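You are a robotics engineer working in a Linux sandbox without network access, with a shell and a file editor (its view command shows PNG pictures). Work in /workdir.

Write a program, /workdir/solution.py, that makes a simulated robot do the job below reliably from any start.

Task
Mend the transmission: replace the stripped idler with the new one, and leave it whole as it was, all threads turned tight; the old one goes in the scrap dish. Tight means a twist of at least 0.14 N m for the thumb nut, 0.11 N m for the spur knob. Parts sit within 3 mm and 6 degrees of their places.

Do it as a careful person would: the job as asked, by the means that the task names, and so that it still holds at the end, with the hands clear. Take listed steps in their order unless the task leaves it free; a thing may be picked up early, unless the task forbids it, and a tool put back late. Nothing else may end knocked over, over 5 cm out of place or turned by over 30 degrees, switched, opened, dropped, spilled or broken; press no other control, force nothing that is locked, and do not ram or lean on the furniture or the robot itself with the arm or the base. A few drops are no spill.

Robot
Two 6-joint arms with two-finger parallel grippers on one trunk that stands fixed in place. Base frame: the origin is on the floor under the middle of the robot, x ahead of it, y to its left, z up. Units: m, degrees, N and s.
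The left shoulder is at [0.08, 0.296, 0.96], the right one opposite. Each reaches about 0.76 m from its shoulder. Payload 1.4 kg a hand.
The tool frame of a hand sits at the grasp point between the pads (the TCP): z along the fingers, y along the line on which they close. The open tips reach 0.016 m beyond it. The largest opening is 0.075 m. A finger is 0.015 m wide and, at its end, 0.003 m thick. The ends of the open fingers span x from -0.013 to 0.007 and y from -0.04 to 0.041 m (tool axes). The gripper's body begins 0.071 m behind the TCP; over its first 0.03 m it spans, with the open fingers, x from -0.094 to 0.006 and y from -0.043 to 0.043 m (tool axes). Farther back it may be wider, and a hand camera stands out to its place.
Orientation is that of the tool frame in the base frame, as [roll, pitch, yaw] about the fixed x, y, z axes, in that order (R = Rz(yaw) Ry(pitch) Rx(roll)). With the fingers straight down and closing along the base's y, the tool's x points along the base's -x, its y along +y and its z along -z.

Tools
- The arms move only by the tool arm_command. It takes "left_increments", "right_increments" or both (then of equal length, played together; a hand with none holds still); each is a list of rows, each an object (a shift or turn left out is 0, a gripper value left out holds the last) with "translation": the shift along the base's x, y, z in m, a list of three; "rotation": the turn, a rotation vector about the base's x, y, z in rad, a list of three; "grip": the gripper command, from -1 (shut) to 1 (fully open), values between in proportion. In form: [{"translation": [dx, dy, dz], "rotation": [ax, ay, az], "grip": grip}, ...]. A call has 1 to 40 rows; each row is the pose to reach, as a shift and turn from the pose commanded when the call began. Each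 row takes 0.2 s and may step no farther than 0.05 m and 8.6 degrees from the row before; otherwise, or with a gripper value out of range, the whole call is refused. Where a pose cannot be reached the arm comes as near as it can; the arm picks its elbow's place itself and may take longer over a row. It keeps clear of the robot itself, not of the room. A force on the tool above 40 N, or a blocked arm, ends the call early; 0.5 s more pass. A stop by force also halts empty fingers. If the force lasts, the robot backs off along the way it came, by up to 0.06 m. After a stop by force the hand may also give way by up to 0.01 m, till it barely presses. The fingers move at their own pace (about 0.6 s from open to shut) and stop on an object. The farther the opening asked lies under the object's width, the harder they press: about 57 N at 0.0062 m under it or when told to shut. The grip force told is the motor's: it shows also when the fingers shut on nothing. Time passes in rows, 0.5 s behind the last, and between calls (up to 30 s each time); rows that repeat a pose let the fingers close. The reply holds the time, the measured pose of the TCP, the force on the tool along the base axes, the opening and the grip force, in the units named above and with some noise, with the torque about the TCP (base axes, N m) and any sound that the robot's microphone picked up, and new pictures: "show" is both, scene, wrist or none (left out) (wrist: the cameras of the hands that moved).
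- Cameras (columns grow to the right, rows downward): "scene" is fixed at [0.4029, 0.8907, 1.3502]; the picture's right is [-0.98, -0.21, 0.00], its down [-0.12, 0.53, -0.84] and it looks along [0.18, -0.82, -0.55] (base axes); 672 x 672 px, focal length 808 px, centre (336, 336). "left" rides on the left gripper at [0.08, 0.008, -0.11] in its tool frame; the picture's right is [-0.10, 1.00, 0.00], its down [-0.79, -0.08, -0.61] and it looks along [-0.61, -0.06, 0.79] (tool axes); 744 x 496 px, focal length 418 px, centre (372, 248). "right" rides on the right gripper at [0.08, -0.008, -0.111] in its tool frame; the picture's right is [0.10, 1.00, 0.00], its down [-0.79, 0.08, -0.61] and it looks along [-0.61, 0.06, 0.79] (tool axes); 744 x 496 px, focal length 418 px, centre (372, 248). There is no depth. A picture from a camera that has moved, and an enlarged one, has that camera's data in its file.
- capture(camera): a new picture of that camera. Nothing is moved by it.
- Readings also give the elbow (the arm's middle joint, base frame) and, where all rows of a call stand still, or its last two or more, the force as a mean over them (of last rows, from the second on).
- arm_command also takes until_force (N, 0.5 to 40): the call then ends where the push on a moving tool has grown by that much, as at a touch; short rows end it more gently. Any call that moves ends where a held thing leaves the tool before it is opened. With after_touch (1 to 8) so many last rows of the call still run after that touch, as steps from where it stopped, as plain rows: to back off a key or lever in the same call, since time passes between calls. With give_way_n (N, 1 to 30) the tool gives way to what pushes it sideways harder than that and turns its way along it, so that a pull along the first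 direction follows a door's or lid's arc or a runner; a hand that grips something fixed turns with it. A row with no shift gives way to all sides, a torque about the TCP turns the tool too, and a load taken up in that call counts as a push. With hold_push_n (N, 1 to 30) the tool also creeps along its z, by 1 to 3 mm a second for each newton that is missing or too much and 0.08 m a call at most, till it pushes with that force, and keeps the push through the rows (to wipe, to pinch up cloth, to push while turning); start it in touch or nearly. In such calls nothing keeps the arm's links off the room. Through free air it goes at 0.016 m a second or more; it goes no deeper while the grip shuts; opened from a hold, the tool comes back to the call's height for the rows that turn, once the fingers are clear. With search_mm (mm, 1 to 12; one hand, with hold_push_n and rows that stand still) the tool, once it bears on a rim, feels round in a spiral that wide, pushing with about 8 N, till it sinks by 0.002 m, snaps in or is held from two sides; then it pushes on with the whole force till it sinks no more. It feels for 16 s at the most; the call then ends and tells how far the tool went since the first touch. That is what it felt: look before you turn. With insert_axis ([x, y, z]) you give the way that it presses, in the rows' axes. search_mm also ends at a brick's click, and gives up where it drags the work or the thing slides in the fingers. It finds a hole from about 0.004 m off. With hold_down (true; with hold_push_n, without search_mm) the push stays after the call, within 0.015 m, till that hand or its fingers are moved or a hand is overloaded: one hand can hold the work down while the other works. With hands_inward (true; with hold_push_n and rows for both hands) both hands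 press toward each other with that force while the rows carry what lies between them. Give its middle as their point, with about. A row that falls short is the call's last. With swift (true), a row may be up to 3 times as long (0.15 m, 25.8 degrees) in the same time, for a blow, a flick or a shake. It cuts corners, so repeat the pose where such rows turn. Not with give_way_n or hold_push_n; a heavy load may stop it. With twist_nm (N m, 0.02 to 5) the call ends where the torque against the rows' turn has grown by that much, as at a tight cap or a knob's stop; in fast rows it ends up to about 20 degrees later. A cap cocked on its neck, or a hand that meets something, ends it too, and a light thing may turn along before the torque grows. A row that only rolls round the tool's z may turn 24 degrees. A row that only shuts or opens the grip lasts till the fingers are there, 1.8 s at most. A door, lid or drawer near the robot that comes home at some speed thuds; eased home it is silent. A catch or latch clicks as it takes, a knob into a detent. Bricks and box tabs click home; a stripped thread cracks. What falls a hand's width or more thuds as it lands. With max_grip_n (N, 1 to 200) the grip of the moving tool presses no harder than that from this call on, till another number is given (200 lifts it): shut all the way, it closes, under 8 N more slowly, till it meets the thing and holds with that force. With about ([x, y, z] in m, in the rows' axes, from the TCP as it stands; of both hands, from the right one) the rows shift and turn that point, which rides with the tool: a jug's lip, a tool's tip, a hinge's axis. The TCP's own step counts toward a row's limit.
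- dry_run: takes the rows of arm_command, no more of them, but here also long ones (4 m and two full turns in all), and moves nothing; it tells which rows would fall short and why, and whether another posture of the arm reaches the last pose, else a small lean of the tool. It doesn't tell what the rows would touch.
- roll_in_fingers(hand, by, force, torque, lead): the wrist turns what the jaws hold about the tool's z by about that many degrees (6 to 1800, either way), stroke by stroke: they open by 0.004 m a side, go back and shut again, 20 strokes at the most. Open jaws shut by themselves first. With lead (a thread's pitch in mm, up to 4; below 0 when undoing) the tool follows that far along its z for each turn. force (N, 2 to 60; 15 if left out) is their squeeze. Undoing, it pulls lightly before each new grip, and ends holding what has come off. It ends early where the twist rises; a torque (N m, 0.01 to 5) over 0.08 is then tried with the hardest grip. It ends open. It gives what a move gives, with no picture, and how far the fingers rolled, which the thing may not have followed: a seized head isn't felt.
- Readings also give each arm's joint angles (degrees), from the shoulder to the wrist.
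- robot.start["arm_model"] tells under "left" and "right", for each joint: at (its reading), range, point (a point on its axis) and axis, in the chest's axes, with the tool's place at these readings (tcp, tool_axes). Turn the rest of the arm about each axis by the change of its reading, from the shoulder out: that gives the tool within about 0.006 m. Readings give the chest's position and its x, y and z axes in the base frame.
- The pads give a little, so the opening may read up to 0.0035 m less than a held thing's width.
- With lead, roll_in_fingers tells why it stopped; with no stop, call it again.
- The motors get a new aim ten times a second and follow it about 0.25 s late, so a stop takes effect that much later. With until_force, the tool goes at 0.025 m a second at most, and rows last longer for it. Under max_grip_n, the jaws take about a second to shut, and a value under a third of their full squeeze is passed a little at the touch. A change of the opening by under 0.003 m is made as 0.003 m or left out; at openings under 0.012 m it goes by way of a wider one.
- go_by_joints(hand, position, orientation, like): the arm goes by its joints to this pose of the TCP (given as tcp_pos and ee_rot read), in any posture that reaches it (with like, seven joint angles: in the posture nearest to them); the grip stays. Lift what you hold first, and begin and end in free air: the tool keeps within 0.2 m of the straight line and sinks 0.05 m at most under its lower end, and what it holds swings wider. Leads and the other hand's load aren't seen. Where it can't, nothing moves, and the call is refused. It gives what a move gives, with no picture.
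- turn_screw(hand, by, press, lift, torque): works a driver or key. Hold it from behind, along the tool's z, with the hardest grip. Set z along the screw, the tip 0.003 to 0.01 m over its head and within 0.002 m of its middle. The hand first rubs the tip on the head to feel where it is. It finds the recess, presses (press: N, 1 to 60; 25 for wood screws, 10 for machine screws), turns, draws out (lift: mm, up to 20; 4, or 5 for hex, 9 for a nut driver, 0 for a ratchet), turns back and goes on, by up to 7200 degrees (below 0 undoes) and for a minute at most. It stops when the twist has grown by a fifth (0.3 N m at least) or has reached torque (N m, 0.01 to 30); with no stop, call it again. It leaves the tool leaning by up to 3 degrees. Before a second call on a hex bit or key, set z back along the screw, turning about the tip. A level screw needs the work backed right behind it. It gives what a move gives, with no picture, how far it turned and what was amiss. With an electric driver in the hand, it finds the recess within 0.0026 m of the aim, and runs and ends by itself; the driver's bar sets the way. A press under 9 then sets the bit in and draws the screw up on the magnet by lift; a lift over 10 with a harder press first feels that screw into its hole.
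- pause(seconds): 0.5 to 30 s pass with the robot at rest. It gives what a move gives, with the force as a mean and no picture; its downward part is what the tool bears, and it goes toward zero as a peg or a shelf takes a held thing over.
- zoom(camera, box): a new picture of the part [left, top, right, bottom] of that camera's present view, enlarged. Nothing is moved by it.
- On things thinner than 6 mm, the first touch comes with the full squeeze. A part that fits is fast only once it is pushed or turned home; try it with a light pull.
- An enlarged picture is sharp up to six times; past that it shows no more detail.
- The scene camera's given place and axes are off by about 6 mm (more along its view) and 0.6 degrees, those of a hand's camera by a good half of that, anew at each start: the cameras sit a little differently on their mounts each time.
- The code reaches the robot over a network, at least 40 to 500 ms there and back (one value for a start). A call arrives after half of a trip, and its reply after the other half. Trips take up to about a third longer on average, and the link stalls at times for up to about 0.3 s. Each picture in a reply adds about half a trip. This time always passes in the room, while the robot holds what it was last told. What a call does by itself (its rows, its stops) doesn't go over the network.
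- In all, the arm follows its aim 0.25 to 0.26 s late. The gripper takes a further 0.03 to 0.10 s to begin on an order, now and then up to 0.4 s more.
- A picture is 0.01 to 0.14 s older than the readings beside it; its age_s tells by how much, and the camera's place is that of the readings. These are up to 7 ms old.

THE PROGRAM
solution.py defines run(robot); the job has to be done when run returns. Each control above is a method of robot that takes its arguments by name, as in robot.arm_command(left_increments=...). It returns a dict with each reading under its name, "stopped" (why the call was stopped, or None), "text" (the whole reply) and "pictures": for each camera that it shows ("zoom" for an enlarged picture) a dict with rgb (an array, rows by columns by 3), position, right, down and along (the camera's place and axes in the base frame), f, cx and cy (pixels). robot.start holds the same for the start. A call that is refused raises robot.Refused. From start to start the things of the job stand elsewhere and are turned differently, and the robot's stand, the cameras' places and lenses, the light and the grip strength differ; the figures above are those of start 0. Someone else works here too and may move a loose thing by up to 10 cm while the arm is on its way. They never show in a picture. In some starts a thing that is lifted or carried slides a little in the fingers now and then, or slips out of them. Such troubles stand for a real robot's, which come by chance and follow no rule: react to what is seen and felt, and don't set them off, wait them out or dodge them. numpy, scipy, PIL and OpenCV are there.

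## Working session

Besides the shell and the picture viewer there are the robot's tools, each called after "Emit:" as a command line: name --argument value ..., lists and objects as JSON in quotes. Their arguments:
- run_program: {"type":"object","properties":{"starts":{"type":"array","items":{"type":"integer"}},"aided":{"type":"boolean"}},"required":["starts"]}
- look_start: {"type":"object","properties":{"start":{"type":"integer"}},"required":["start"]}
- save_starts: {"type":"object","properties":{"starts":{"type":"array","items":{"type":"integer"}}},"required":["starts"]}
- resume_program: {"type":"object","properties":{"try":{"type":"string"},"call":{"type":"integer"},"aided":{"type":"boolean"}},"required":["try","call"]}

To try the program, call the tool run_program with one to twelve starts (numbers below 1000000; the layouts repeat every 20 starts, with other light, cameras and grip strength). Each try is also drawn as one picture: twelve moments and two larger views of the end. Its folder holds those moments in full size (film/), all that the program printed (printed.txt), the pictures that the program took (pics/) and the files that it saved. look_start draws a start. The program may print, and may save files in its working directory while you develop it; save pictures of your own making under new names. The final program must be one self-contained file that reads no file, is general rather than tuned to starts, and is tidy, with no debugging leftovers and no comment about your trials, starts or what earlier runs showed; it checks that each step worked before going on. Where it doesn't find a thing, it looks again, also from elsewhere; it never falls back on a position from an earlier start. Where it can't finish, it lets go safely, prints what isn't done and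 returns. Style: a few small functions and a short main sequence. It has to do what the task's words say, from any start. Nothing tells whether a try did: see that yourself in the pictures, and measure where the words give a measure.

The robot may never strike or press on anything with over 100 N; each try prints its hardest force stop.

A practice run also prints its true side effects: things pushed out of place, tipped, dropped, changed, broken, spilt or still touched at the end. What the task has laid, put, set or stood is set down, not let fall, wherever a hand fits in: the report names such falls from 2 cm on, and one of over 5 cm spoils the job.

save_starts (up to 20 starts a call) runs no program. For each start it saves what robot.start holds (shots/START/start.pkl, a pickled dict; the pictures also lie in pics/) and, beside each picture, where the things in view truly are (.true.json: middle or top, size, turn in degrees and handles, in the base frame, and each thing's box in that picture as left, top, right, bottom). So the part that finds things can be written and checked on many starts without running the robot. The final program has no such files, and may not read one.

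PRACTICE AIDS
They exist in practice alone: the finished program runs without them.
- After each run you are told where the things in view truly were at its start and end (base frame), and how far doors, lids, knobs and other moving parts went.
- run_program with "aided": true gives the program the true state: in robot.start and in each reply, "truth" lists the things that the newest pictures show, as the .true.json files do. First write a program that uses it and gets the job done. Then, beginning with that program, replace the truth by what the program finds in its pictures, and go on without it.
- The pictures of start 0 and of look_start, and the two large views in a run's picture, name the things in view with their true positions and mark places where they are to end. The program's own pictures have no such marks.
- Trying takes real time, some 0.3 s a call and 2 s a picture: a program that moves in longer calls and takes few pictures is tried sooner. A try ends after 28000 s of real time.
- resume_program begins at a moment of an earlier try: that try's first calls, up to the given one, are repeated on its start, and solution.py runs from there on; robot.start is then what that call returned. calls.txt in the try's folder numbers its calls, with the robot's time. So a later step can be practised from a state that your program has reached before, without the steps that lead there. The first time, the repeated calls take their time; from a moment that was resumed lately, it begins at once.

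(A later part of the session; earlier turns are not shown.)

```bash
cd /workdir && mkdir -p bak/dev13 && cp dev/*.py bak/dev13/ && cp solution.py bak/final_086.py && sed -n 420,800p solution.py
```

```text
FINGER = np.array([(-31, 0, -18.8), (-24.5, 0, -8.5), (-19, 0, .3), (-9.5, 0, 11.6), (-5, 0, 15.8), (5, 0, 16),
                   (5, 3.1, 16), (5, 7.5, -9), (5, 13.8, -25.6), (5, 20.4, -42)]) * MM
ROOT = np.array([(-60, 0, -60), (5, 26, -58)]) * MM
BODY = np.array([(x, y, -55) for x in (-94, -69, -44, -19, 6) for y in range(-90, 91, 15)]) * MM
CAMERA = np.array([(x, y, -90) for x in range(20, 111, 15) for y in range(-30, 31, 15)]) * MM


def hand_at(point, yaw, lean):
    """The tool's pose with its pads on a point, its fingers leaning forward about their closing line."""
    axes = turn(Z * np.radians(yaw)) @ turn(Y * np.radians(180 - lean))
    return pose(point - axes @ GRASP, axes)


def increment(start, end):
    way = gap(start, end)
    return {'translation': way[:3].tolist(), 'rotation': way[3:].tolist()}


def finger_edges(width):
    rows = []
    for side in (-1, 1):
        line = (FINGER + Y * width / 2) * (1, side, 1)
        for a, b in zip(line, line[1:]):
            count, way = int(norm(b - a) / (0.8 * MM)), side * (b - a) / norm(b - a)
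            rows += [[*(a + (b - a) * (i + .5) / count), *way, 1, 0, 0] for i in range(count)]
    return np.array(rows)


class Arm:
    """One arm, with what its camera has shown of the joints' errors. Its poses are true ones, not readings."""

    def __init__(self, robot, side):
        self.robot, self.side = robot, side
        model, chest = robot.start['arm_model'][side], np.array(robot.start['chest position'])
        self.joints = [i for i, axis in enumerate(model['axis']) if any(axis)]
        self.rest, self.limits = (np.radians(model[key])[self.joints] for key in ('at', 'range'))
        self.points, self.axes = np.array(model['point'])[self.joints] + chest, np.array(model['axis'])[self.joints]
        self.rest_pose = pose(model['tcp'] + chest, Rotation.from_matrix(np.transpose(model['tool_axes'])).as_matrix())
        self.errors, self.box, self.lessons = np.zeros(6), pose(TABLE * Z), 0
        self.doubt = np.diag(np.r_[np.full(6, 0.03), 0.05, 0.05, 0.02, 0.1] ** 2)
        self.part, self.held, self.lean, self.caution = None, None, 0, 0.
        self.note(robot.start)
        self.command, self.aim = self.read, self.tool
        picture = Picture(robot.start['pictures'][side])
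        self.f, self.size = picture.f, np.array(picture.free.shape[::-1])
        self.mount = inv(self.read) @ picture.pose
        self.lens, self.knows_lens = self.mount, False
        self.find_lens(picture)

    def note(self, reply):
        read = {key[len(self.side) + 1:]: value for key, value in reply.items() if key.startswith(self.side)}
        self.read = pose(read['tcp_pos'], Rotation.from_euler('xyz', read['ee_rot'], degrees=True).as_matrix())
        self.posture, self.angles = list(read['joint angles']), np.radians(read['joint angles'])[self.joints]
        self.width, self.push, self.twist = read['grip_width'], read['wrist_force'][2], read['ft_torque'][2]

    def forward(self, angles):
        """The tool's pose in the base frame at these joint angles, and how it moves with each."""
        chain, points, axes = np.eye(4), [], []
        for point, axis, angle in zip(self.points, self.axes, angles - self.rest):
            points.append(apply(chain, point))
            axes.append(chain[:3, :3] @ axis)
            chain = chain @ pose(point, turn(axis * angle)) @ pose(-point)
        tool = chain @ self.rest_pose
        return tool, np.c_[np.cross(axes, tool[:3, 3] - points), axes].T

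    def solve(self, target):
        """Joint angles for a pose, and whether they get there."""
        angles, scale = self.rest.copy(), np.repeat([1, 0.2], 3)
        for _ in range(20):
            tool, rate = self.forward(angles)
            miss, rate = gap(tool, self.box @ target) * scale, rate * scale[:, None]
            if norm(miss) < 1e-4:
                break
            step = np.linalg.solve(rate.T @ rate + 1e-4 * np.eye(6), rate.T @ miss)
            angles = np.clip(angles + step / max(1, 2 * abs(step).max()), *self.limits.T)
        return angles, norm(miss) < 1e-3

    def bend(self, target):
        """The elbow's angle in a pose; the arm is straight at about 14 degrees."""
        return np.degrees(self.solve(target)[0][2])

    def reaches(self, target, bend=42):
        """Whether the arm takes a pose well clear of the trunk, with its elbow bent and room left at each joint."""
        points = apply(self.box @ target, [(0, 0, 0), (0.11, 0, -0.12), (-0.094, 0.06, -0.07), (-0.094, -0.06, -0.07)])
        if (points[:, 0] - [0.235, *np.where(points[1:, 2] < 0.89, TRUNK, 0.135)]).min() < self.caution:
            return False
        angles, solved = self.solve(target)
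        room = np.minimum(angles - self.errors - self.limits[:, 0], self.limits[:, 1] - angles + self.errors)
        return solved and room.min() > np.radians(5) + 2 * self.caution and angles[2] > np.radians(bend)

    def could_run(self, *targets):
        """Whether the robot tells that the arm would get through these poses."""
        if not all(self.solve(target)[1] for target in targets):
            return False
        rows = [increment(self.command, self.order(target, 0)) for target in targets]
        return 'fall short' not in self.robot.dry_run(**{self.side + '_increments': rows})['text']

    @property
    def tool(self):
        correction = self.forward(self.angles + self.errors)[0] @ inv(self.forward(self.angles)[0])
        return inv(self.box) @ correction @ self.read

    @property
    def load(self):
        return self.tool @ self.held

    def order(self, target, press):
        """The pose to command so that the tool truly gets to the target, and presses straight down there (N)."""
        angles = self.solve(target)[0]
        tool, rate = self.forward(angles)
        return self.forward(angles - self.errors - press * rate[2] / STIFFNESS)[0] @ inv(tool) @ self.box @ target

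    def go(self, *steps, speed=1., press=0., **options):
        """Runs through steps, each a pose for the tool or an opening of the jaws. True if twist_nm ended them."""
        rows, last = [], self.command
        for step in steps:
            if np.ndim(step):
                way, self.aim = gap(last, self.order(step, press)), step
                count = int(max(norm(way[:3]) / 0.04 / speed, norm(way[3:]) / 0.145)) + 1
                rows += [(moved(last, way * (i + 1) / count), {}) for i in range(count)]
                last = rows[-1][0]
            else:
                rows.append((last, {'grip': 2 * step / OPEN - 1}))
        for first in range(0, len(rows), 40):
            batch = rows[first:first + 40]
            increments = [{**increment(self.command, at), **more} for at, more in batch]
            reply = self.robot.arm_command(**{self.side + '_increments': increments}, **options)
            self.note(reply)
            self.command = batch[-1][0]
            if reply['stopped'] or 'out of reach' in reply['text']:
                self.command, self.aim = self.read, self.tool
                if 'torque grew' in reply['text']:
                    return True
                self.caution += 0 if reply['stopped'] else 8 * MM
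                raise Mishap(f'the {self.side} arm ' + (reply['stopped'] or 'fell short'))
        if self.part and self.is_empty():
            raise Mishap(f'the {self.part.name} is not in the fingers')
        return False

    def is_empty(self):
        return self.width < (4 * MM if self.part.dropped else 0.6 * self.part.width)

    def anchor(self):
        """Commands the present aim outright, so that later increments count from a known pose."""
        angles = Rotation.from_matrix(self.command[:3, :3]).as_euler('xyz', degrees=True)
        self.note(self.robot.go_by_joints(hand=self.side, position=self.command[:3, 3].tolist(),
                                          orientation=angles.tolist(), like=self.posture))

    def settle(self, target, within=MM, tries=12, axes=(1, 1, 0.6)):
        """Nudges the aim until the tool is at the target despite sag and friction, or is held up by something."""
        for _ in range(tries):
            miss = gap(self.tool, target) * (*axes, 1, 1, 1)
            if norm(miss * np.repeat([1, 0.04], 3)) < within or norm(gap(self.aim, target)[:3]) > 0.016:
                break
            self.go(moved(self.aim, 0.55 * gap(self.tool, target) * (*np.sign(axes), 1, 1, 1)))

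    def shoot(self, around, radius):
        if around is None:
            return Picture(self.robot.capture(camera=self.side)['pictures'][self.side])
        point = apply(inv(self.tool @ self.lens), around)
        half = self.size * np.clip(self.f * radius / point[2] / self.size[1], 1 / 12, 1 / 2)
        middle = np.clip(self.f * point[:2] / point[2] + self.size / 2, half, self.size - half)
        box = np.r_[middle - half, middle + half].round().astype(int)
        return Picture(self.robot.zoom(camera=self.side, box=box.tolist())['pictures']['zoom'])

    def look(self, around=None, radius=None):
        """A picture from the hand's camera at rest, enlarged around a point if one is given, with the hand masked."""
        picture = self.shoot(around, radius)
        for _ in range(4):
            if norm(gap(self.read @ self.mount, picture.pose)[:3]) < 1.5 * MM:
                break
            self.note(self.robot.pause(seconds=0.5))
            picture = self.shoot(around, radius)
        self.read = picture.pose @ inv(self.mount)
        if around is None and not self.knows_lens:
            self.find_lens(picture)
        picture.pose = self.tool @ self.lens
        picture.hide(apply(inv(self.lens), BODY))
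        for side in (-1, 1):
            picture.hide(apply(inv(self.lens), (np.vstack([FINGER, ROOT]) + Y * self.width / 2) * (1, side, 1)))
        return picture

    def find_lens(self, picture):
        """Learns from the fingers' contours where the camera truly sits on the hand."""
        view, share = fit(picture, lambda view: finger_edges(self.width), [inv(self.lens)], GRASP, (4 * MM, 0.001), 40)
        if share > 0.8:
            self.lens, self.knows_lens = inv(view), True

    def learn(self, seen):
        """Updates the joints' errors and the gearbox's pose from where the gearbox seems to be."""
        tool = self.box @ self.tool
        miss = gap(tool, self.box @ inv(seen) @ self.tool)
        rate = np.zeros((6, 10))
        rate[:, :6] = self.forward(self.angles + self.errors)[1]
        rate[:3, 6:9], rate[:, 9] = -np.eye(3), -np.r_[np.cross(Z, (tool - self.box)[:3, 3]), Z]
        doubt = self.doubt + np.diag(np.r_[np.full(6, 0.003), np.zeros(4)] ** 2)
        gain = doubt @ rate.T @ inv(rate @ doubt @ rate.T + np.diag(np.repeat([0.2 * MM, 0.002], 3) ** 2))
        step, self.doubt = gain @ miss, doubt - gain @ rate @ doubt
        self.errors, self.box = self.errors + step[:6], moved(self.box, np.r_[step[6:9], Z * step[9]])
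        self.lessons += 1


# ---------------------------------------------------------------- the bench: getting about and finding things

CARRY = 0.105  # the pads' height at which a held part clears the gearbox
LEANS = (20, 25, 15, 30, 10, 35)
CELL = 5 * MM
GRID = np.stack(np.meshgrid(np.arange(-0.3, 0.2, CELL), np.arange(-0.4, 0.4, CELL), [0.], indexing='ij'), -1)[:, :, 0]
STATIONS = np.array([(x, y, TABLE) for x in (0.44, 0.3, 0.58, 0.22) for y in (0.15, -0.08, 0.36, -0.3)])  # base frame
AROUND = np.vstack([np.eye(3), -np.eye(3)])
SIGHT_LINE = np.array([0, -0.28, 1])  # the camera's ray through the part of its picture that the fingers leave free


class Bench:
    def __init__(self, robot):
        self.left, self.right = self.arms = Arm(robot, 'left'), Arm(robot, 'right')
        self.active = self.right
        self.parts, self.dish = make_parts(), Dish('scrap dish')
        self.bare = np.zeros(GRID.shape[:2], bool)

    def gearbox(self):
        return BASE + [solid for part in self.parts if part.fitted for solid in part.placed()]

    def loose(self, *but):
        apart = (*but, self.left.part, self.right.part)
        return [thing for thing in (*self.parts, self.dish)
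                if thing.place is not None and not thing.fitted and thing not in apart]

    def solids(self, *but):
        return self.gearbox() + [solid for thing in self.loose(*but) for solid in thing.placed()]

    def holder(self, part):
        return next((arm for arm in self.arms if arm.part is part), None)


def raised(hand, height=CARRY):
    return shifted(hand, Z * max(0, height - apply(hand, GRASP)[2]))


def unstretched(arm, hand):
    """The pose, drawn toward the shoulder as far as it takes to keep the elbow bent: a straight arm swings and jams."""
    inward = (apply(inv(arm.box), arm.points[0]) - hand[:3, 3]) * (1, 1, 0)
    nearer = (shifted(hand, by * inward / norm(inward)) for by in np.arange(0, 0.05, 2 * MM))
    return next((near for near in nearer if arm.bend(near) > 38), hand)


def lift(arm, height=CARRY, speed=0.15):
    arm.go(unstretched(arm, raised(arm.aim, height)), speed=speed)


def can_work(arm, hand, bend=42):
    return arm.reaches(hand, bend) and arm.reaches(raised(hand), bend - 14)


def can_just_work(arm, hand):
    """Whether the robot itself finds a pose in reach, with some play, and the camera is ahead of the trunk there."""
    sides = (shifted(hand, np.array([side, 0, -1]) * (5 * MM + arm.caution)) for side in (-1, 1))
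    start = unstretched(arm, raised(arm.aim))
    return (arm.box @ hand @ arm.lens)[0, 3] > TRUNK and arm.could_run(start, raised(hand), *sides)


def travel(arm, target, *first):
    """Goes to a pose at the height for carrying, turning the wrist the way that it has room for."""
    start, end = raised(arm.aim), raised(target)
    half = (spin_of(end) - spin_of(start)) / 2
    near, far = turned(start, start[:3, 3], half), turned(end, end[:3, 3], -half)
    start, *onward = (unstretched(arm, hand) for hand in (start, moved(near, gap(near, far) / 2), end, target))
    arm.go(start, *first, *onward)


def rest(arm):
    travel(arm, inv(arm.box) @ hand_at(np.array([0.29, 0.45 if arm.side == 'left' else -0.45, TABLE + 0.2]), 0, 12))


def use(bench, arm):
    """Takes the other arm out of the way."""
    if bench.active is not arm:
        rest(bench.active)
        bench.active = arm
    return arm


def easy_yaws(arm, point, yaws=None):
    """Yaws for the hand at a point, the easiest for the arm first."""
    way = point - apply(inv(arm.box), arm.points[0])
    bearing = np.degrees(np.arctan2(way[1], way[0]))
    return sorted((yaw for yaw in yaws or range(-120, 121, 15) if abs(yaw - bearing) < 115),
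                  key=lambda yaw: abs(yaw - 0.7 * bearing))


def viewpoint(arm, point, distance):
    """A pose from which the arm's camera sees a point of the table, or None."""
    for leans, yaw in product(((12, 20, 30, 3), (-12, -25)), easy_yaws(arm, point)[:9]):
        for lean in leans:
            hand = hand_at(np.zeros(3), yaw, lean)
            hand = shifted(hand, point - apply(hand @ arm.lens, distance * SIGHT_LINE / norm(SIGHT_LINE)))
            if apply(hand, GRASP)[2] >= CARRY and arm.reaches(hand):
                return hand
    return None


def hide(picture, points):
    picture.hide(apply(inv(picture.pose), points))


def hide_lookalikes(bench, picture, thing):
    for other in (*bench.parts, bench.dish):
        if other is not thing and other.colour == thing.colour and other.place is not None:
            hide(picture, apply(other.place, other.corners))
    if thing.colour == WHITE:
        hide(picture, np.vstack([solid.corners() for solid in SHAFT]))


def hide_held(arm, picture, corners, margin):
    hide(picture, apply(arm.load, [corner + side for corner in corners for side in AROUND * margin]))


def sight(bench, arm):
    """Takes a picture. Where it shows the gearbox, the arm learns from it where its hand truly is."""
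    picture = arm.look()
    if arm.part:
        hide_held(arm, picture, arm.part.corners, (18 if arm.part.dropped else 6) * MM)
    if picture.shows(picture.project(apply(inv(picture.pose), BASE[2].corners()))).mean() > 0.2:
        spread, search = ((0.02, 0.06), 0.12) if arm.lessons < 2 else ((4 * MM, 0.015), 8 * MM)
        seen, share = locate(picture, bench.gearbox(), [np.eye(4)], spread, search)
        if share > 0.6:
            arm.learn(seen)
            picture.pose = arm.tool @ arm.lens
    return picture


def glimpse(bench, arm):
    """Has the arm learn from the little of the gearbox that shows past a large part in its hand."""
    picture = arm.look()
    for solid in arm.part.solids:
        hide_held(arm, picture, solid.corners(), 2.5 * MM)
    seen, share = locate(picture, bench.gearbox(), [np.eye(4)], (4 * MM, 0.015), 8 * MM)
    if share > 0.9:
        arm.learn(seen)


def clearance(things):
    """How far each point of the grid lies from these things."""
    return np.min([np.ones(GRID.shape[:2]), *(norm(GRID - t.place[:3, 3], axis=-1) - t.radius for t in things)], axis=0)


def scan(bench, arm):
    """Takes a picture and notes where it shows bare table. A part that lies there for now takes nothing from that."""
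    picture = sight(bench, arm)
    pixels = picture.project(apply(inv(picture.pose), GRID))
    steep = norm((GRID - picture.pose[:3, 3])[..., :2], axis=-1) < 1.8 * picture.pose[2, 3]
    wood = cv2.medianBlur((picture.colours() == WOOD).astype(np.uint8), 5)
    bare = (picture.sample(wood, pixels) > 0) | bench.bare & (clearance(bench.loose(bench.dish)) < 0.015)
    bench.bare = np.where(picture.shows(pixels) & steep, bare, bench.bare)
    return picture


def scan_at(bench, arm, point, distance):
    """Goes to scan a point of the table, if the arm can."""
    view = viewpoint(arm, np.array(point), distance)
    if view is None:
        return None
    travel(use(bench, arm), view)
    return scan(bench, arm)


def find_gearbox(bench):
    arm, spur = use(bench, bench.left), bench.parts[1]
    for station in STATIONS:
        view = viewpoint(arm, apply(inv(arm.box), station), 0.36)
        if view is None:
            continue
        travel(arm, view)
        picture = arm.look()
        for point in blobs(picture, spur.colour, spur.seat[2, 3], spur.radius, on_wood=False):
            guesses = [pose(point) @ spin(yaw) @ pose(-spur.seat[:3, 3] * (1, 1, 0)) for yaw in range(0, 360, 15)]
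            seen, share = locate(picture, bench.gearbox(), guesses, (0.01, 0.05), 0.015)
            if share > 0.7:
                level = levelled(seen)
                arm.box, arm.aim = arm.box @ level, inv(level) @ arm.aim
                arm.learn(inv(level) @ seen)
```

Emit:
run_program --starts '[184,185,186,187,188,189,190,191,192,193,194,195]'

```text
start 184: the program ran to its end; ended at 1795 s after 770 calls; force stops 0; side effects: none; picture: runs/086_start184/film.png
truly, at the start (base frame, m): idler middle [0.442, -0.056, 0.749], turned 21.0 degrees; transmission cover middle [0.41, 0.102, 0.775], turned -90.0 degrees; spur gear middle [0.41, 0.132, 0.796], turned -90.0 degrees; thumb nut middle [0.41, 0.172, 0.793], turned -90.0 degrees; thumb nut middle [0.41, 0.032, 0.793], turned -90.0 degrees; spur knob middle [0.41, 0.132, 0.81], turned -90.0 degrees; gear scrap top [0.579, -0.105, 0.744], turned -120.0 degrees; scrap dish middle [0.579, -0.105, 0.752], turned -120.0 degrees; leaflet middle [0.68, 0.211, 0.873], turned -84.0 degrees
truly, at the end (base frame, m): transmission cover middle [0.41, 0.102, 0.775], turned -90.0 degrees; spur gear middle [0.41, 0.132, 0.796], turned -88.0 degrees; thumb nut middle [0.41, 0.172, 0.793], turned -37.0 degrees; thumb nut middle [0.41, 0.032, 0.793], turned 172.0 degrees; spur knob middle [0.41, 0.132, 0.81], turned -13.0 degrees; stripped idler middle [0.588, -0.104, 0.753], turned -48.0 degrees; gear scrap top [0.579, -0.105, 0.744], turned -120.0 degrees

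start 185: the program ran to its end; ended at 1654 s after 752 calls; force stops 0; side effects: none; picture: runs/086_start185/film.png
truly, at the start (base frame, m): idler middle [0.53, 0.12, 0.749], turned -153.0 degrees; transmission cover middle [0.46, 0.252, 0.775], turned -90.0 degrees; spur gear middle [0.46, 0.282, 0.796], turned -90.0 degrees; thumb nut middle [0.46, 0.322, 0.793], turned -90.0 degrees; thumb nut middle [0.46, 0.182, 0.793], turned -90.0 degrees; spur knob middle [0.46, 0.282, 0.81], turned -90.0 degrees; gear scrap top [0.54, -0.082, 0.744], turned -63.0 degrees; scrap dish middle [0.54, -0.082, 0.752], turned -63.0 degrees
truly, at the end (base frame, m): transmission cover middle [0.461, 0.252, 0.775], turned -90.0 degrees; spur gear middle [0.46, 0.282, 0.796], turned -88.0 degrees; thumb nut middle [0.46, 0.322, 0.793], turned -41.0 degrees; thumb nut middle [0.46, 0.182, 0.793], turned -164.0 degrees; spur knob middle [0.46, 0.282, 0.81], turned -154.0 degrees; stripped idler middle [0.545, -0.082, 0.753], turned -49.0 degrees; gear scrap top [0.54, -0.082, 0.744], turned -63.0 degrees

start 186: the program ran to its end; ended at 1555 s after 767 calls; force stops 0; side effects: none; picture: runs/086_start186/film.png
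truly, at the start (base frame, m): idler middle [0.305, -0.043, 0.749], turned -52.0 degrees; transmission cover middle [0.41, 0.102, 0.775], turned -90.0 degrees; spur gear middle [0.41, 0.132, 0.796], turned -90.0 degrees; thumb nut middle [0.41, 0.172, 0.793], turned -90.0 degrees; thumb nut middle [0.41, 0.032, 0.793], turned -90.0 degrees; spur knob middle [0.41, 0.132, 0.81], turned -90.0 degrees; gear scrap top [0.469, -0.237, 0.744], turned -57.0 degrees; scrap dish middle [0.469, -0.237, 0.752], turned -57.0 degrees
truly, at the end (base frame, m): transmission cover middle [0.41, 0.102, 0.775], turned -90.0 degrees; spur gear middle [0.41, 0.131, 0.796], turned -88.0 degrees; thumb nut middle [0.41, 0.172, 0.793], turned -45.0 degrees; thumb nut middle [0.41, 0.032, 0.793], turned -34.0 degrees; spur knob middle [0.41, 0.132, 0.81], turned -12.0 degrees; stripped idler middle [0.474, -0.239, 0.753], turned -63.0 degrees; gear scrap top [0.469, -0.237, 0.744], turned -57.0 degrees; scrap dish middle [0.469, -0.237, 0.752], turned -57.0 degrees; leaflet middle [0.615, 0.226, 0.873], turned -88.0 degrees

start 187: the program ran to its end; ended at 1685 s after 758 calls; force stops 0; side effects: none; picture: runs/086_start187/film.png
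truly, at the start (base frame, m): idler middle [0.324, -0.003, 0.749], turned 34.0 degrees; transmission cover middle [0.36, 0.152, 0.775], turned -90.0 degrees; spur gear middle [0.36, 0.182, 0.796], turned -90.0 degrees; thumb nut middle [0.36, 0.222, 0.793], turned -90.0 degrees; thumb nut middle [0.36, 0.082, 0.793], turned -90.0 degrees; spur knob middle [0.36, 0.182, 0.81], turned -90.0 degrees; gear scrap top [0.462, -0.045, 0.744], turned -99.0 degrees; scrap dish middle [0.462, -0.045, 0.752], turned -99.0 degrees; leaflet middle [0.639, 0.17, 0.873], turned -87.0 degrees
truly, at the end (base frame, m): transmission cover middle [0.36, 0.152, 0.775], turned -90.0 degrees; spur gear middle [0.36, 0.182, 0.796], turned -89.0 degrees; thumb nut middle [0.36, 0.222, 0.793], turned -37.0 degrees; thumb nut middle [0.36, 0.082, 0.793], turned -39.0 degrees; spur knob middle [0.36, 0.182, 0.81], turned -10.0 degrees; stripped idler middle [0.465, -0.05, 0.753], turned -34.0 degrees; gear scrap top [0.462, -0.045, 0.744], turned -99.0 degrees
Trouble: the left arm stopped in row 7 (left hand): the held thing left the tool; the commanded pose is now the measured one

start 188: the program ran to its end; ended at 1627 s after 820 calls; force stops 0; side effects: none; picture: runs/086_start188/film.png
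truly, at the start (base frame, m): idler middle [0.283, 0.011, 0.749], turned 175.0 degrees; transmission cover middle [0.41, 0.202, 0.775], turned -90.0 degrees; spur gear middle [0.41, 0.232, 0.796], turned -90.0 degrees; thumb nut middle [0.41, 0.272, 0.793], turned -90.0 degrees; thumb nut middle [0.41, 0.132, 0.793], turned -90.0 degrees; spur knob middle [0.41, 0.232, 0.81], turned -90.0 degrees; gear scrap top [0.4, 0.007, 0.744], turned -24.0 degrees; scrap dish middle [0.4, 0.007, 0.752], turned -24.0 degrees; leaflet middle [0.627, 0.219, 0.873], turned -85.0 degrees
truly, at the end (base frame, m): transmission cover middle [0.41, 0.201, 0.775], turned -90.0 degrees; spur gear middle [0.41, 0.232, 0.796], turned -88.0 degrees; thumb nut middle [0.41, 0.272, 0.793], turned -36.0 degrees; thumb nut middle [0.41, 0.132, 0.793], turned -170.0 degrees; spur knob middle [0.41, 0.232, 0.81], turned -139.0 degrees; stripped idler middle [0.403, 0.003, 0.753], turned -33.0 degrees; gear scrap top [0.401, 0.007, 0.744], turned -24.0 degrees; leaflet middle [0.627, 0.219, 0.873], turned -85.0 degrees
Trouble: the cover does not go home

start 189: the program ran to its end; ended at 1746 s after 726 calls; force stops 0; side effects: none; picture: runs/086_start189/film.png
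truly, at the start (base frame, m): idler middle [0.394, 0.073, 0.749], turned -170.0 degrees; transmission cover middle [0.41, 0.202, 0.775], turned -90.0 degrees; spur gear middle [0.41, 0.232, 0.796], turned -90.0 degrees; thumb nut middle [0.41, 0.272, 0.793], turned -90.0 degrees; thumb nut middle [0.41, 0.132, 0.793], turned -90.0 degrees; spur knob middle [0.41, 0.232, 0.81], turned -90.0 degrees; gear scrap top [0.357, -0.076, 0.744], turned 175.0 degrees; scrap dish middle [0.357, -0.076, 0.752], turned 175.0 degrees; leaflet middle [0.653, 0.194, 0.873], turned -89.0 degrees
truly, at the end (base frame, m): transmission cover middle [0.411, 0.202, 0.775], turned -90.0 degrees; spur gear middle [0.41, 0.232, 0.796], turned -88.0 degrees; thumb nut middle [0.41, 0.272, 0.793], turned -41.0 degrees; thumb nut middle [0.41, 0.132, 0.793], turned -170.0 degrees; spur knob middle [0.41, 0.232, 0.81], turned -16.0 degrees; stripped idler middle [0.361, -0.08, 0.753], turned -34.0 degrees; gear scrap top [0.357, -0.076, 0.744], turned 175.0 degrees; scrap dish middle [0.357, -0.076, 0.752], turned 175.0 degrees

start 190: the program ran to its end; ended at 1769 s after 892 calls; force stops 0; side effects: none; picture: runs/086_start190/film.png
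truly, at the start (base frame, m): idler middle [0.545, -0.096, 0.749], turned -59.0 degrees; transmission cover middle [0.51, 0.052, 0.775], turned -90.0 degrees; spur gear middle [0.51, 0.082, 0.796], turned -90.0 degrees; thumb nut middle [0.51, 0.122, 0.793], turned -90.0 degrees; thumb nut middle [0.51, -0.018, 0.793], turned -90.0 degrees; spur knob middle [0.51, 0.082, 0.81], turned -90.0 degrees; gear scrap top [0.534, -0.265, 0.744], turned -66.0 degrees; scrap dish middle [0.534, -0.265, 0.752], turned -66.0 degrees
truly, at the end (base frame, m): transmission cover middle [0.51, 0.052, 0.775], turned -90.0 degrees; spur gear middle [0.511, 0.082, 0.796], turned -88.0 degrees; thumb nut middle [0.51, 0.122, 0.793], turned -56.0 degrees; thumb nut middle [0.51, -0.018, 0.793], turned -128.0 degrees; spur knob middle [0.51, 0.082, 0.81], turned -11.0 degrees; stripped idler middle [0.539, -0.267, 0.753], turned -63.0 degrees; gear scrap top [0.535, -0.265, 0.744], turned -66.0 degrees; scrap dish middle [0.535, -0.265, 0.752], turned -66.0 degrees

start 191: the program ran to its end; ended at 1749 s after 956 calls; force stops 0; side effects: none; picture: runs/086_start191/film.png
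truly, at the start (base frame, m): idler middle [0.611, -0.005, 0.749], turned -132.0 degrees; transmission cover middle [0.56, 0.152, 0.775], turned -90.0 degrees; spur gear middle [0.56, 0.182, 0.796], turned -90.0 degrees; thumb nut middle [0.56, 0.222, 0.793], turned -90.0 degrees; thumb nut middle [0.56, 0.082, 0.793], turned -90.0 degrees; spur knob middle [0.56, 0.182, 0.81], turned -90.0 degrees; gear scrap top [0.501, -0.125, 0.744], turned -103.0 degrees; scrap dish middle [0.501, -0.125, 0.752], turned -103.0 degrees
truly, at the end (base frame, m): transmission cover middle [0.561, 0.152, 0.775], turned -90.0 degrees; spur gear middle [0.56, 0.182, 0.796], turned -88.0 degrees; thumb nut middle [0.56, 0.222, 0.793], turned -37.0 degrees; thumb nut middle [0.56, 0.082, 0.793], turned -114.0 degrees; spur knob middle [0.56, 0.182, 0.81], turned -29.0 degrees; stripped idler middle [0.506, -0.126, 0.753], turned -48.0 degrees; gear scrap top [0.502, -0.125, 0.744], turned -103.0 degrees; scrap dish middle [0.502, -0.125, 0.752], turned -103.0 degrees

start 192: the program ran to its end; ended at 1603 s after 779 calls; force stops 0; side effects: none; picture: runs/086_start192/film.png
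truly, at the start (base frame, m): idler middle [0.247, 0.083, 0.749], turned -60.0 degrees; transmission cover middle [0.41, 0.202, 0.775], turned -90.0 degrees; spur gear middle [0.41, 0.232, 0.796], turned -90.0 degrees; thumb nut middle [0.41, 0.272, 0.793], turned -90.0 degrees; thumb nut middle [0.41, 0.132, 0.793], turned -90.0 degrees; spur knob middle [0.41, 0.232, 0.81], turned -90.0 degrees; gear scrap top [0.389, -0.059, 0.744], turned -88.0 degrees; scrap dish middle [0.389, -0.059, 0.752], turned -88.0 degrees
truly, at the end (base frame, m): transmission cover middle [0.41, 0.201, 0.775], turned -90.0 degrees; spur gear middle [0.41, 0.232, 0.796], turned -28.0 degrees; thumb nut middle [0.41, 0.272, 0.793], turned -50.0 degrees; thumb nut middle [0.41, 0.132, 0.793], turned -86.0 degrees; spur knob middle [0.41, 0.232, 0.81], turned -142.0 degrees
Trouble: the left arm fell short

start 193: the program ran to its end; ended at 1786 s after 836 calls; force stops 0; side effects: none; picture: runs/086_start193/film.png
truly, at the start (base frame, m): idler middle [0.301, 0.028, 0.749], turned -29.0 degrees; transmission cover middle [0.51, 0.052, 0.775], turned -90.0 degrees; spur gear middle [0.51, 0.082, 0.796], turned -90.0 degrees; thumb nut middle [0.51, 0.122, 0.793], turned -90.0 degrees; thumb nut middle [0.51, -0.018, 0.793], turned -90.0 degrees; spur knob middle [0.51, 0.082, 0.81], turned -90.0 degrees; gear scrap top [0.392, -0.148, 0.744], turned -89.0 degrees; scrap dish middle [0.392, -0.148, 0.752], turned -89.0 degrees
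truly, at the end (base frame, m): transmission cover middle [0.51, 0.051, 0.775], turned -90.0 degrees; spur gear middle [0.51, 0.082, 0.796], turned -89.0 degrees; thumb nut middle [0.51, 0.122, 0.793], turned -61.0 degrees; thumb nut middle [0.51, -0.018, 0.793], turned -127.0 degrees; spur knob middle [0.51, 0.082, 0.81], turned -153.0 degrees; stripped idler middle [0.395, -0.146, 0.753], turned -47.0 degrees; gear scrap top [0.392, -0.148, 0.744], turned -89.0 degrees; scrap dish middle [0.392, -0.148, 0.752], turned -89.0 degrees

start 194: the program ran to its end; ended at 1757 s after 830 calls; force stops 0; side effects: none; picture: runs/086_start194/film.png
truly, at the start (base frame, m): idler middle [0.486, -0.082, 0.749], turned -120.0 degrees; transmission cover middle [0.51, 0.202, 0.775], turned -90.0 degrees; spur gear middle [0.51, 0.232, 0.796], turned -90.0 degrees; thumb nut middle [0.51, 0.272, 0.793], turned -90.0 degrees; thumb nut middle [0.51, 0.132, 0.793], turned -90.0 degrees; spur knob middle [0.51, 0.232, 0.81], turned -90.0 degrees; gear scrap top [0.647, -0.078, 0.744], turned -55.0 degrees; leaflet middle [0.697, 0.335, 0.873], turned -79.0 degrees
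truly, at the end (base frame, m): transmission cover middle [0.511, 0.202, 0.775], turned -90.0 degrees; spur gear middle [0.51, 0.232, 0.796], turned -88.0 degrees; thumb nut middle [0.51, 0.272, 0.793], turned -35.0 degrees; thumb nut middle [0.51, 0.132, 0.793], turned -171.0 degrees; spur knob middle [0.51, 0.232, 0.81], turned -145.0 degrees; stripped idler middle [0.659, -0.078, 0.753], turned -58.0 degrees; gear scrap top [0.647, -0.078, 0.744], turned -55.0 degrees

start 195: the program ran to its end; ended at 1640 s after 767 calls; force stops 0; side effects: none; picture: runs/086_start195/film.png
truly, at the start (base frame, m): idler middle [0.319, 0.121, 0.749], turned 6.0 degrees; transmission cover middle [0.41, 0.252, 0.775], turned -90.0 degrees; spur gear middle [0.41, 0.282, 0.796], turned -90.0 degrees; thumb nut middle [0.41, 0.322, 0.793], turned -90.0 degrees; thumb nut middle [0.41, 0.182, 0.793], turned -90.0 degrees; spur knob middle [0.41, 0.282, 0.81], turned -90.0 degrees; gear scrap top [0.341, -0.007, 0.744], turned -100.0 degrees; scrap dish middle [0.341, -0.007, 0.752], turned -100.0 degrees; leaflet middle [0.669, 0.292, 0.873], turned -109.0 degrees
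truly, at the end (base frame, m): transmission cover middle [0.41, 0.252, 0.775], turned -90.0 degrees; spur gear middle [0.409, 0.283, 0.796], turned -88.0 degrees; thumb nut middle [0.41, 0.322, 0.793], turned -35.0 degrees; thumb nut middle [0.41, 0.182, 0.793], turned -34.0 degrees; spur knob middle [0.41, 0.282, 0.81], turned -13.0 degrees; stripped idler middle [0.347, -0.01, 0.753], turned -33.0 degrees; gear scrap top [0.341, -0.007, 0.744], turned -100.0 degrees; leaflet middle [0.669, 0.292, 0.873], turned -109.0 degrees
```

```bash
cd /workdir && for s in 184 185 186 187 188 189 190 191 192 193 194 195; do echo "== $s"; cat runs/086_start$s/printed.txt; done; ls runs/086_start192; ls runs/086_start192/film; cmp solution.py bak/final_086.py && echo same
```

```text
== 184
== 185
== 186
== 187
Trouble: the left arm stopped in row 7 (left hand): the held thing left the tool; the commanded pose is now the measured one
== 188
Trouble: the cover does not go home
== 189
== 190
== 191
== 192
Trouble: the left arm fell short
== 193
== 194
== 195
calls.txt
film
film.png
pics
printed.txt
solution.py
00_0s.png
01_52s.png
02_92s.png
03_169s.png
04_265s.png
05_376s.png
06_580s.png
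07_758s.png
08_938s.png
09_1158s.png
10_1352s.png
11_1603s.png
same
```

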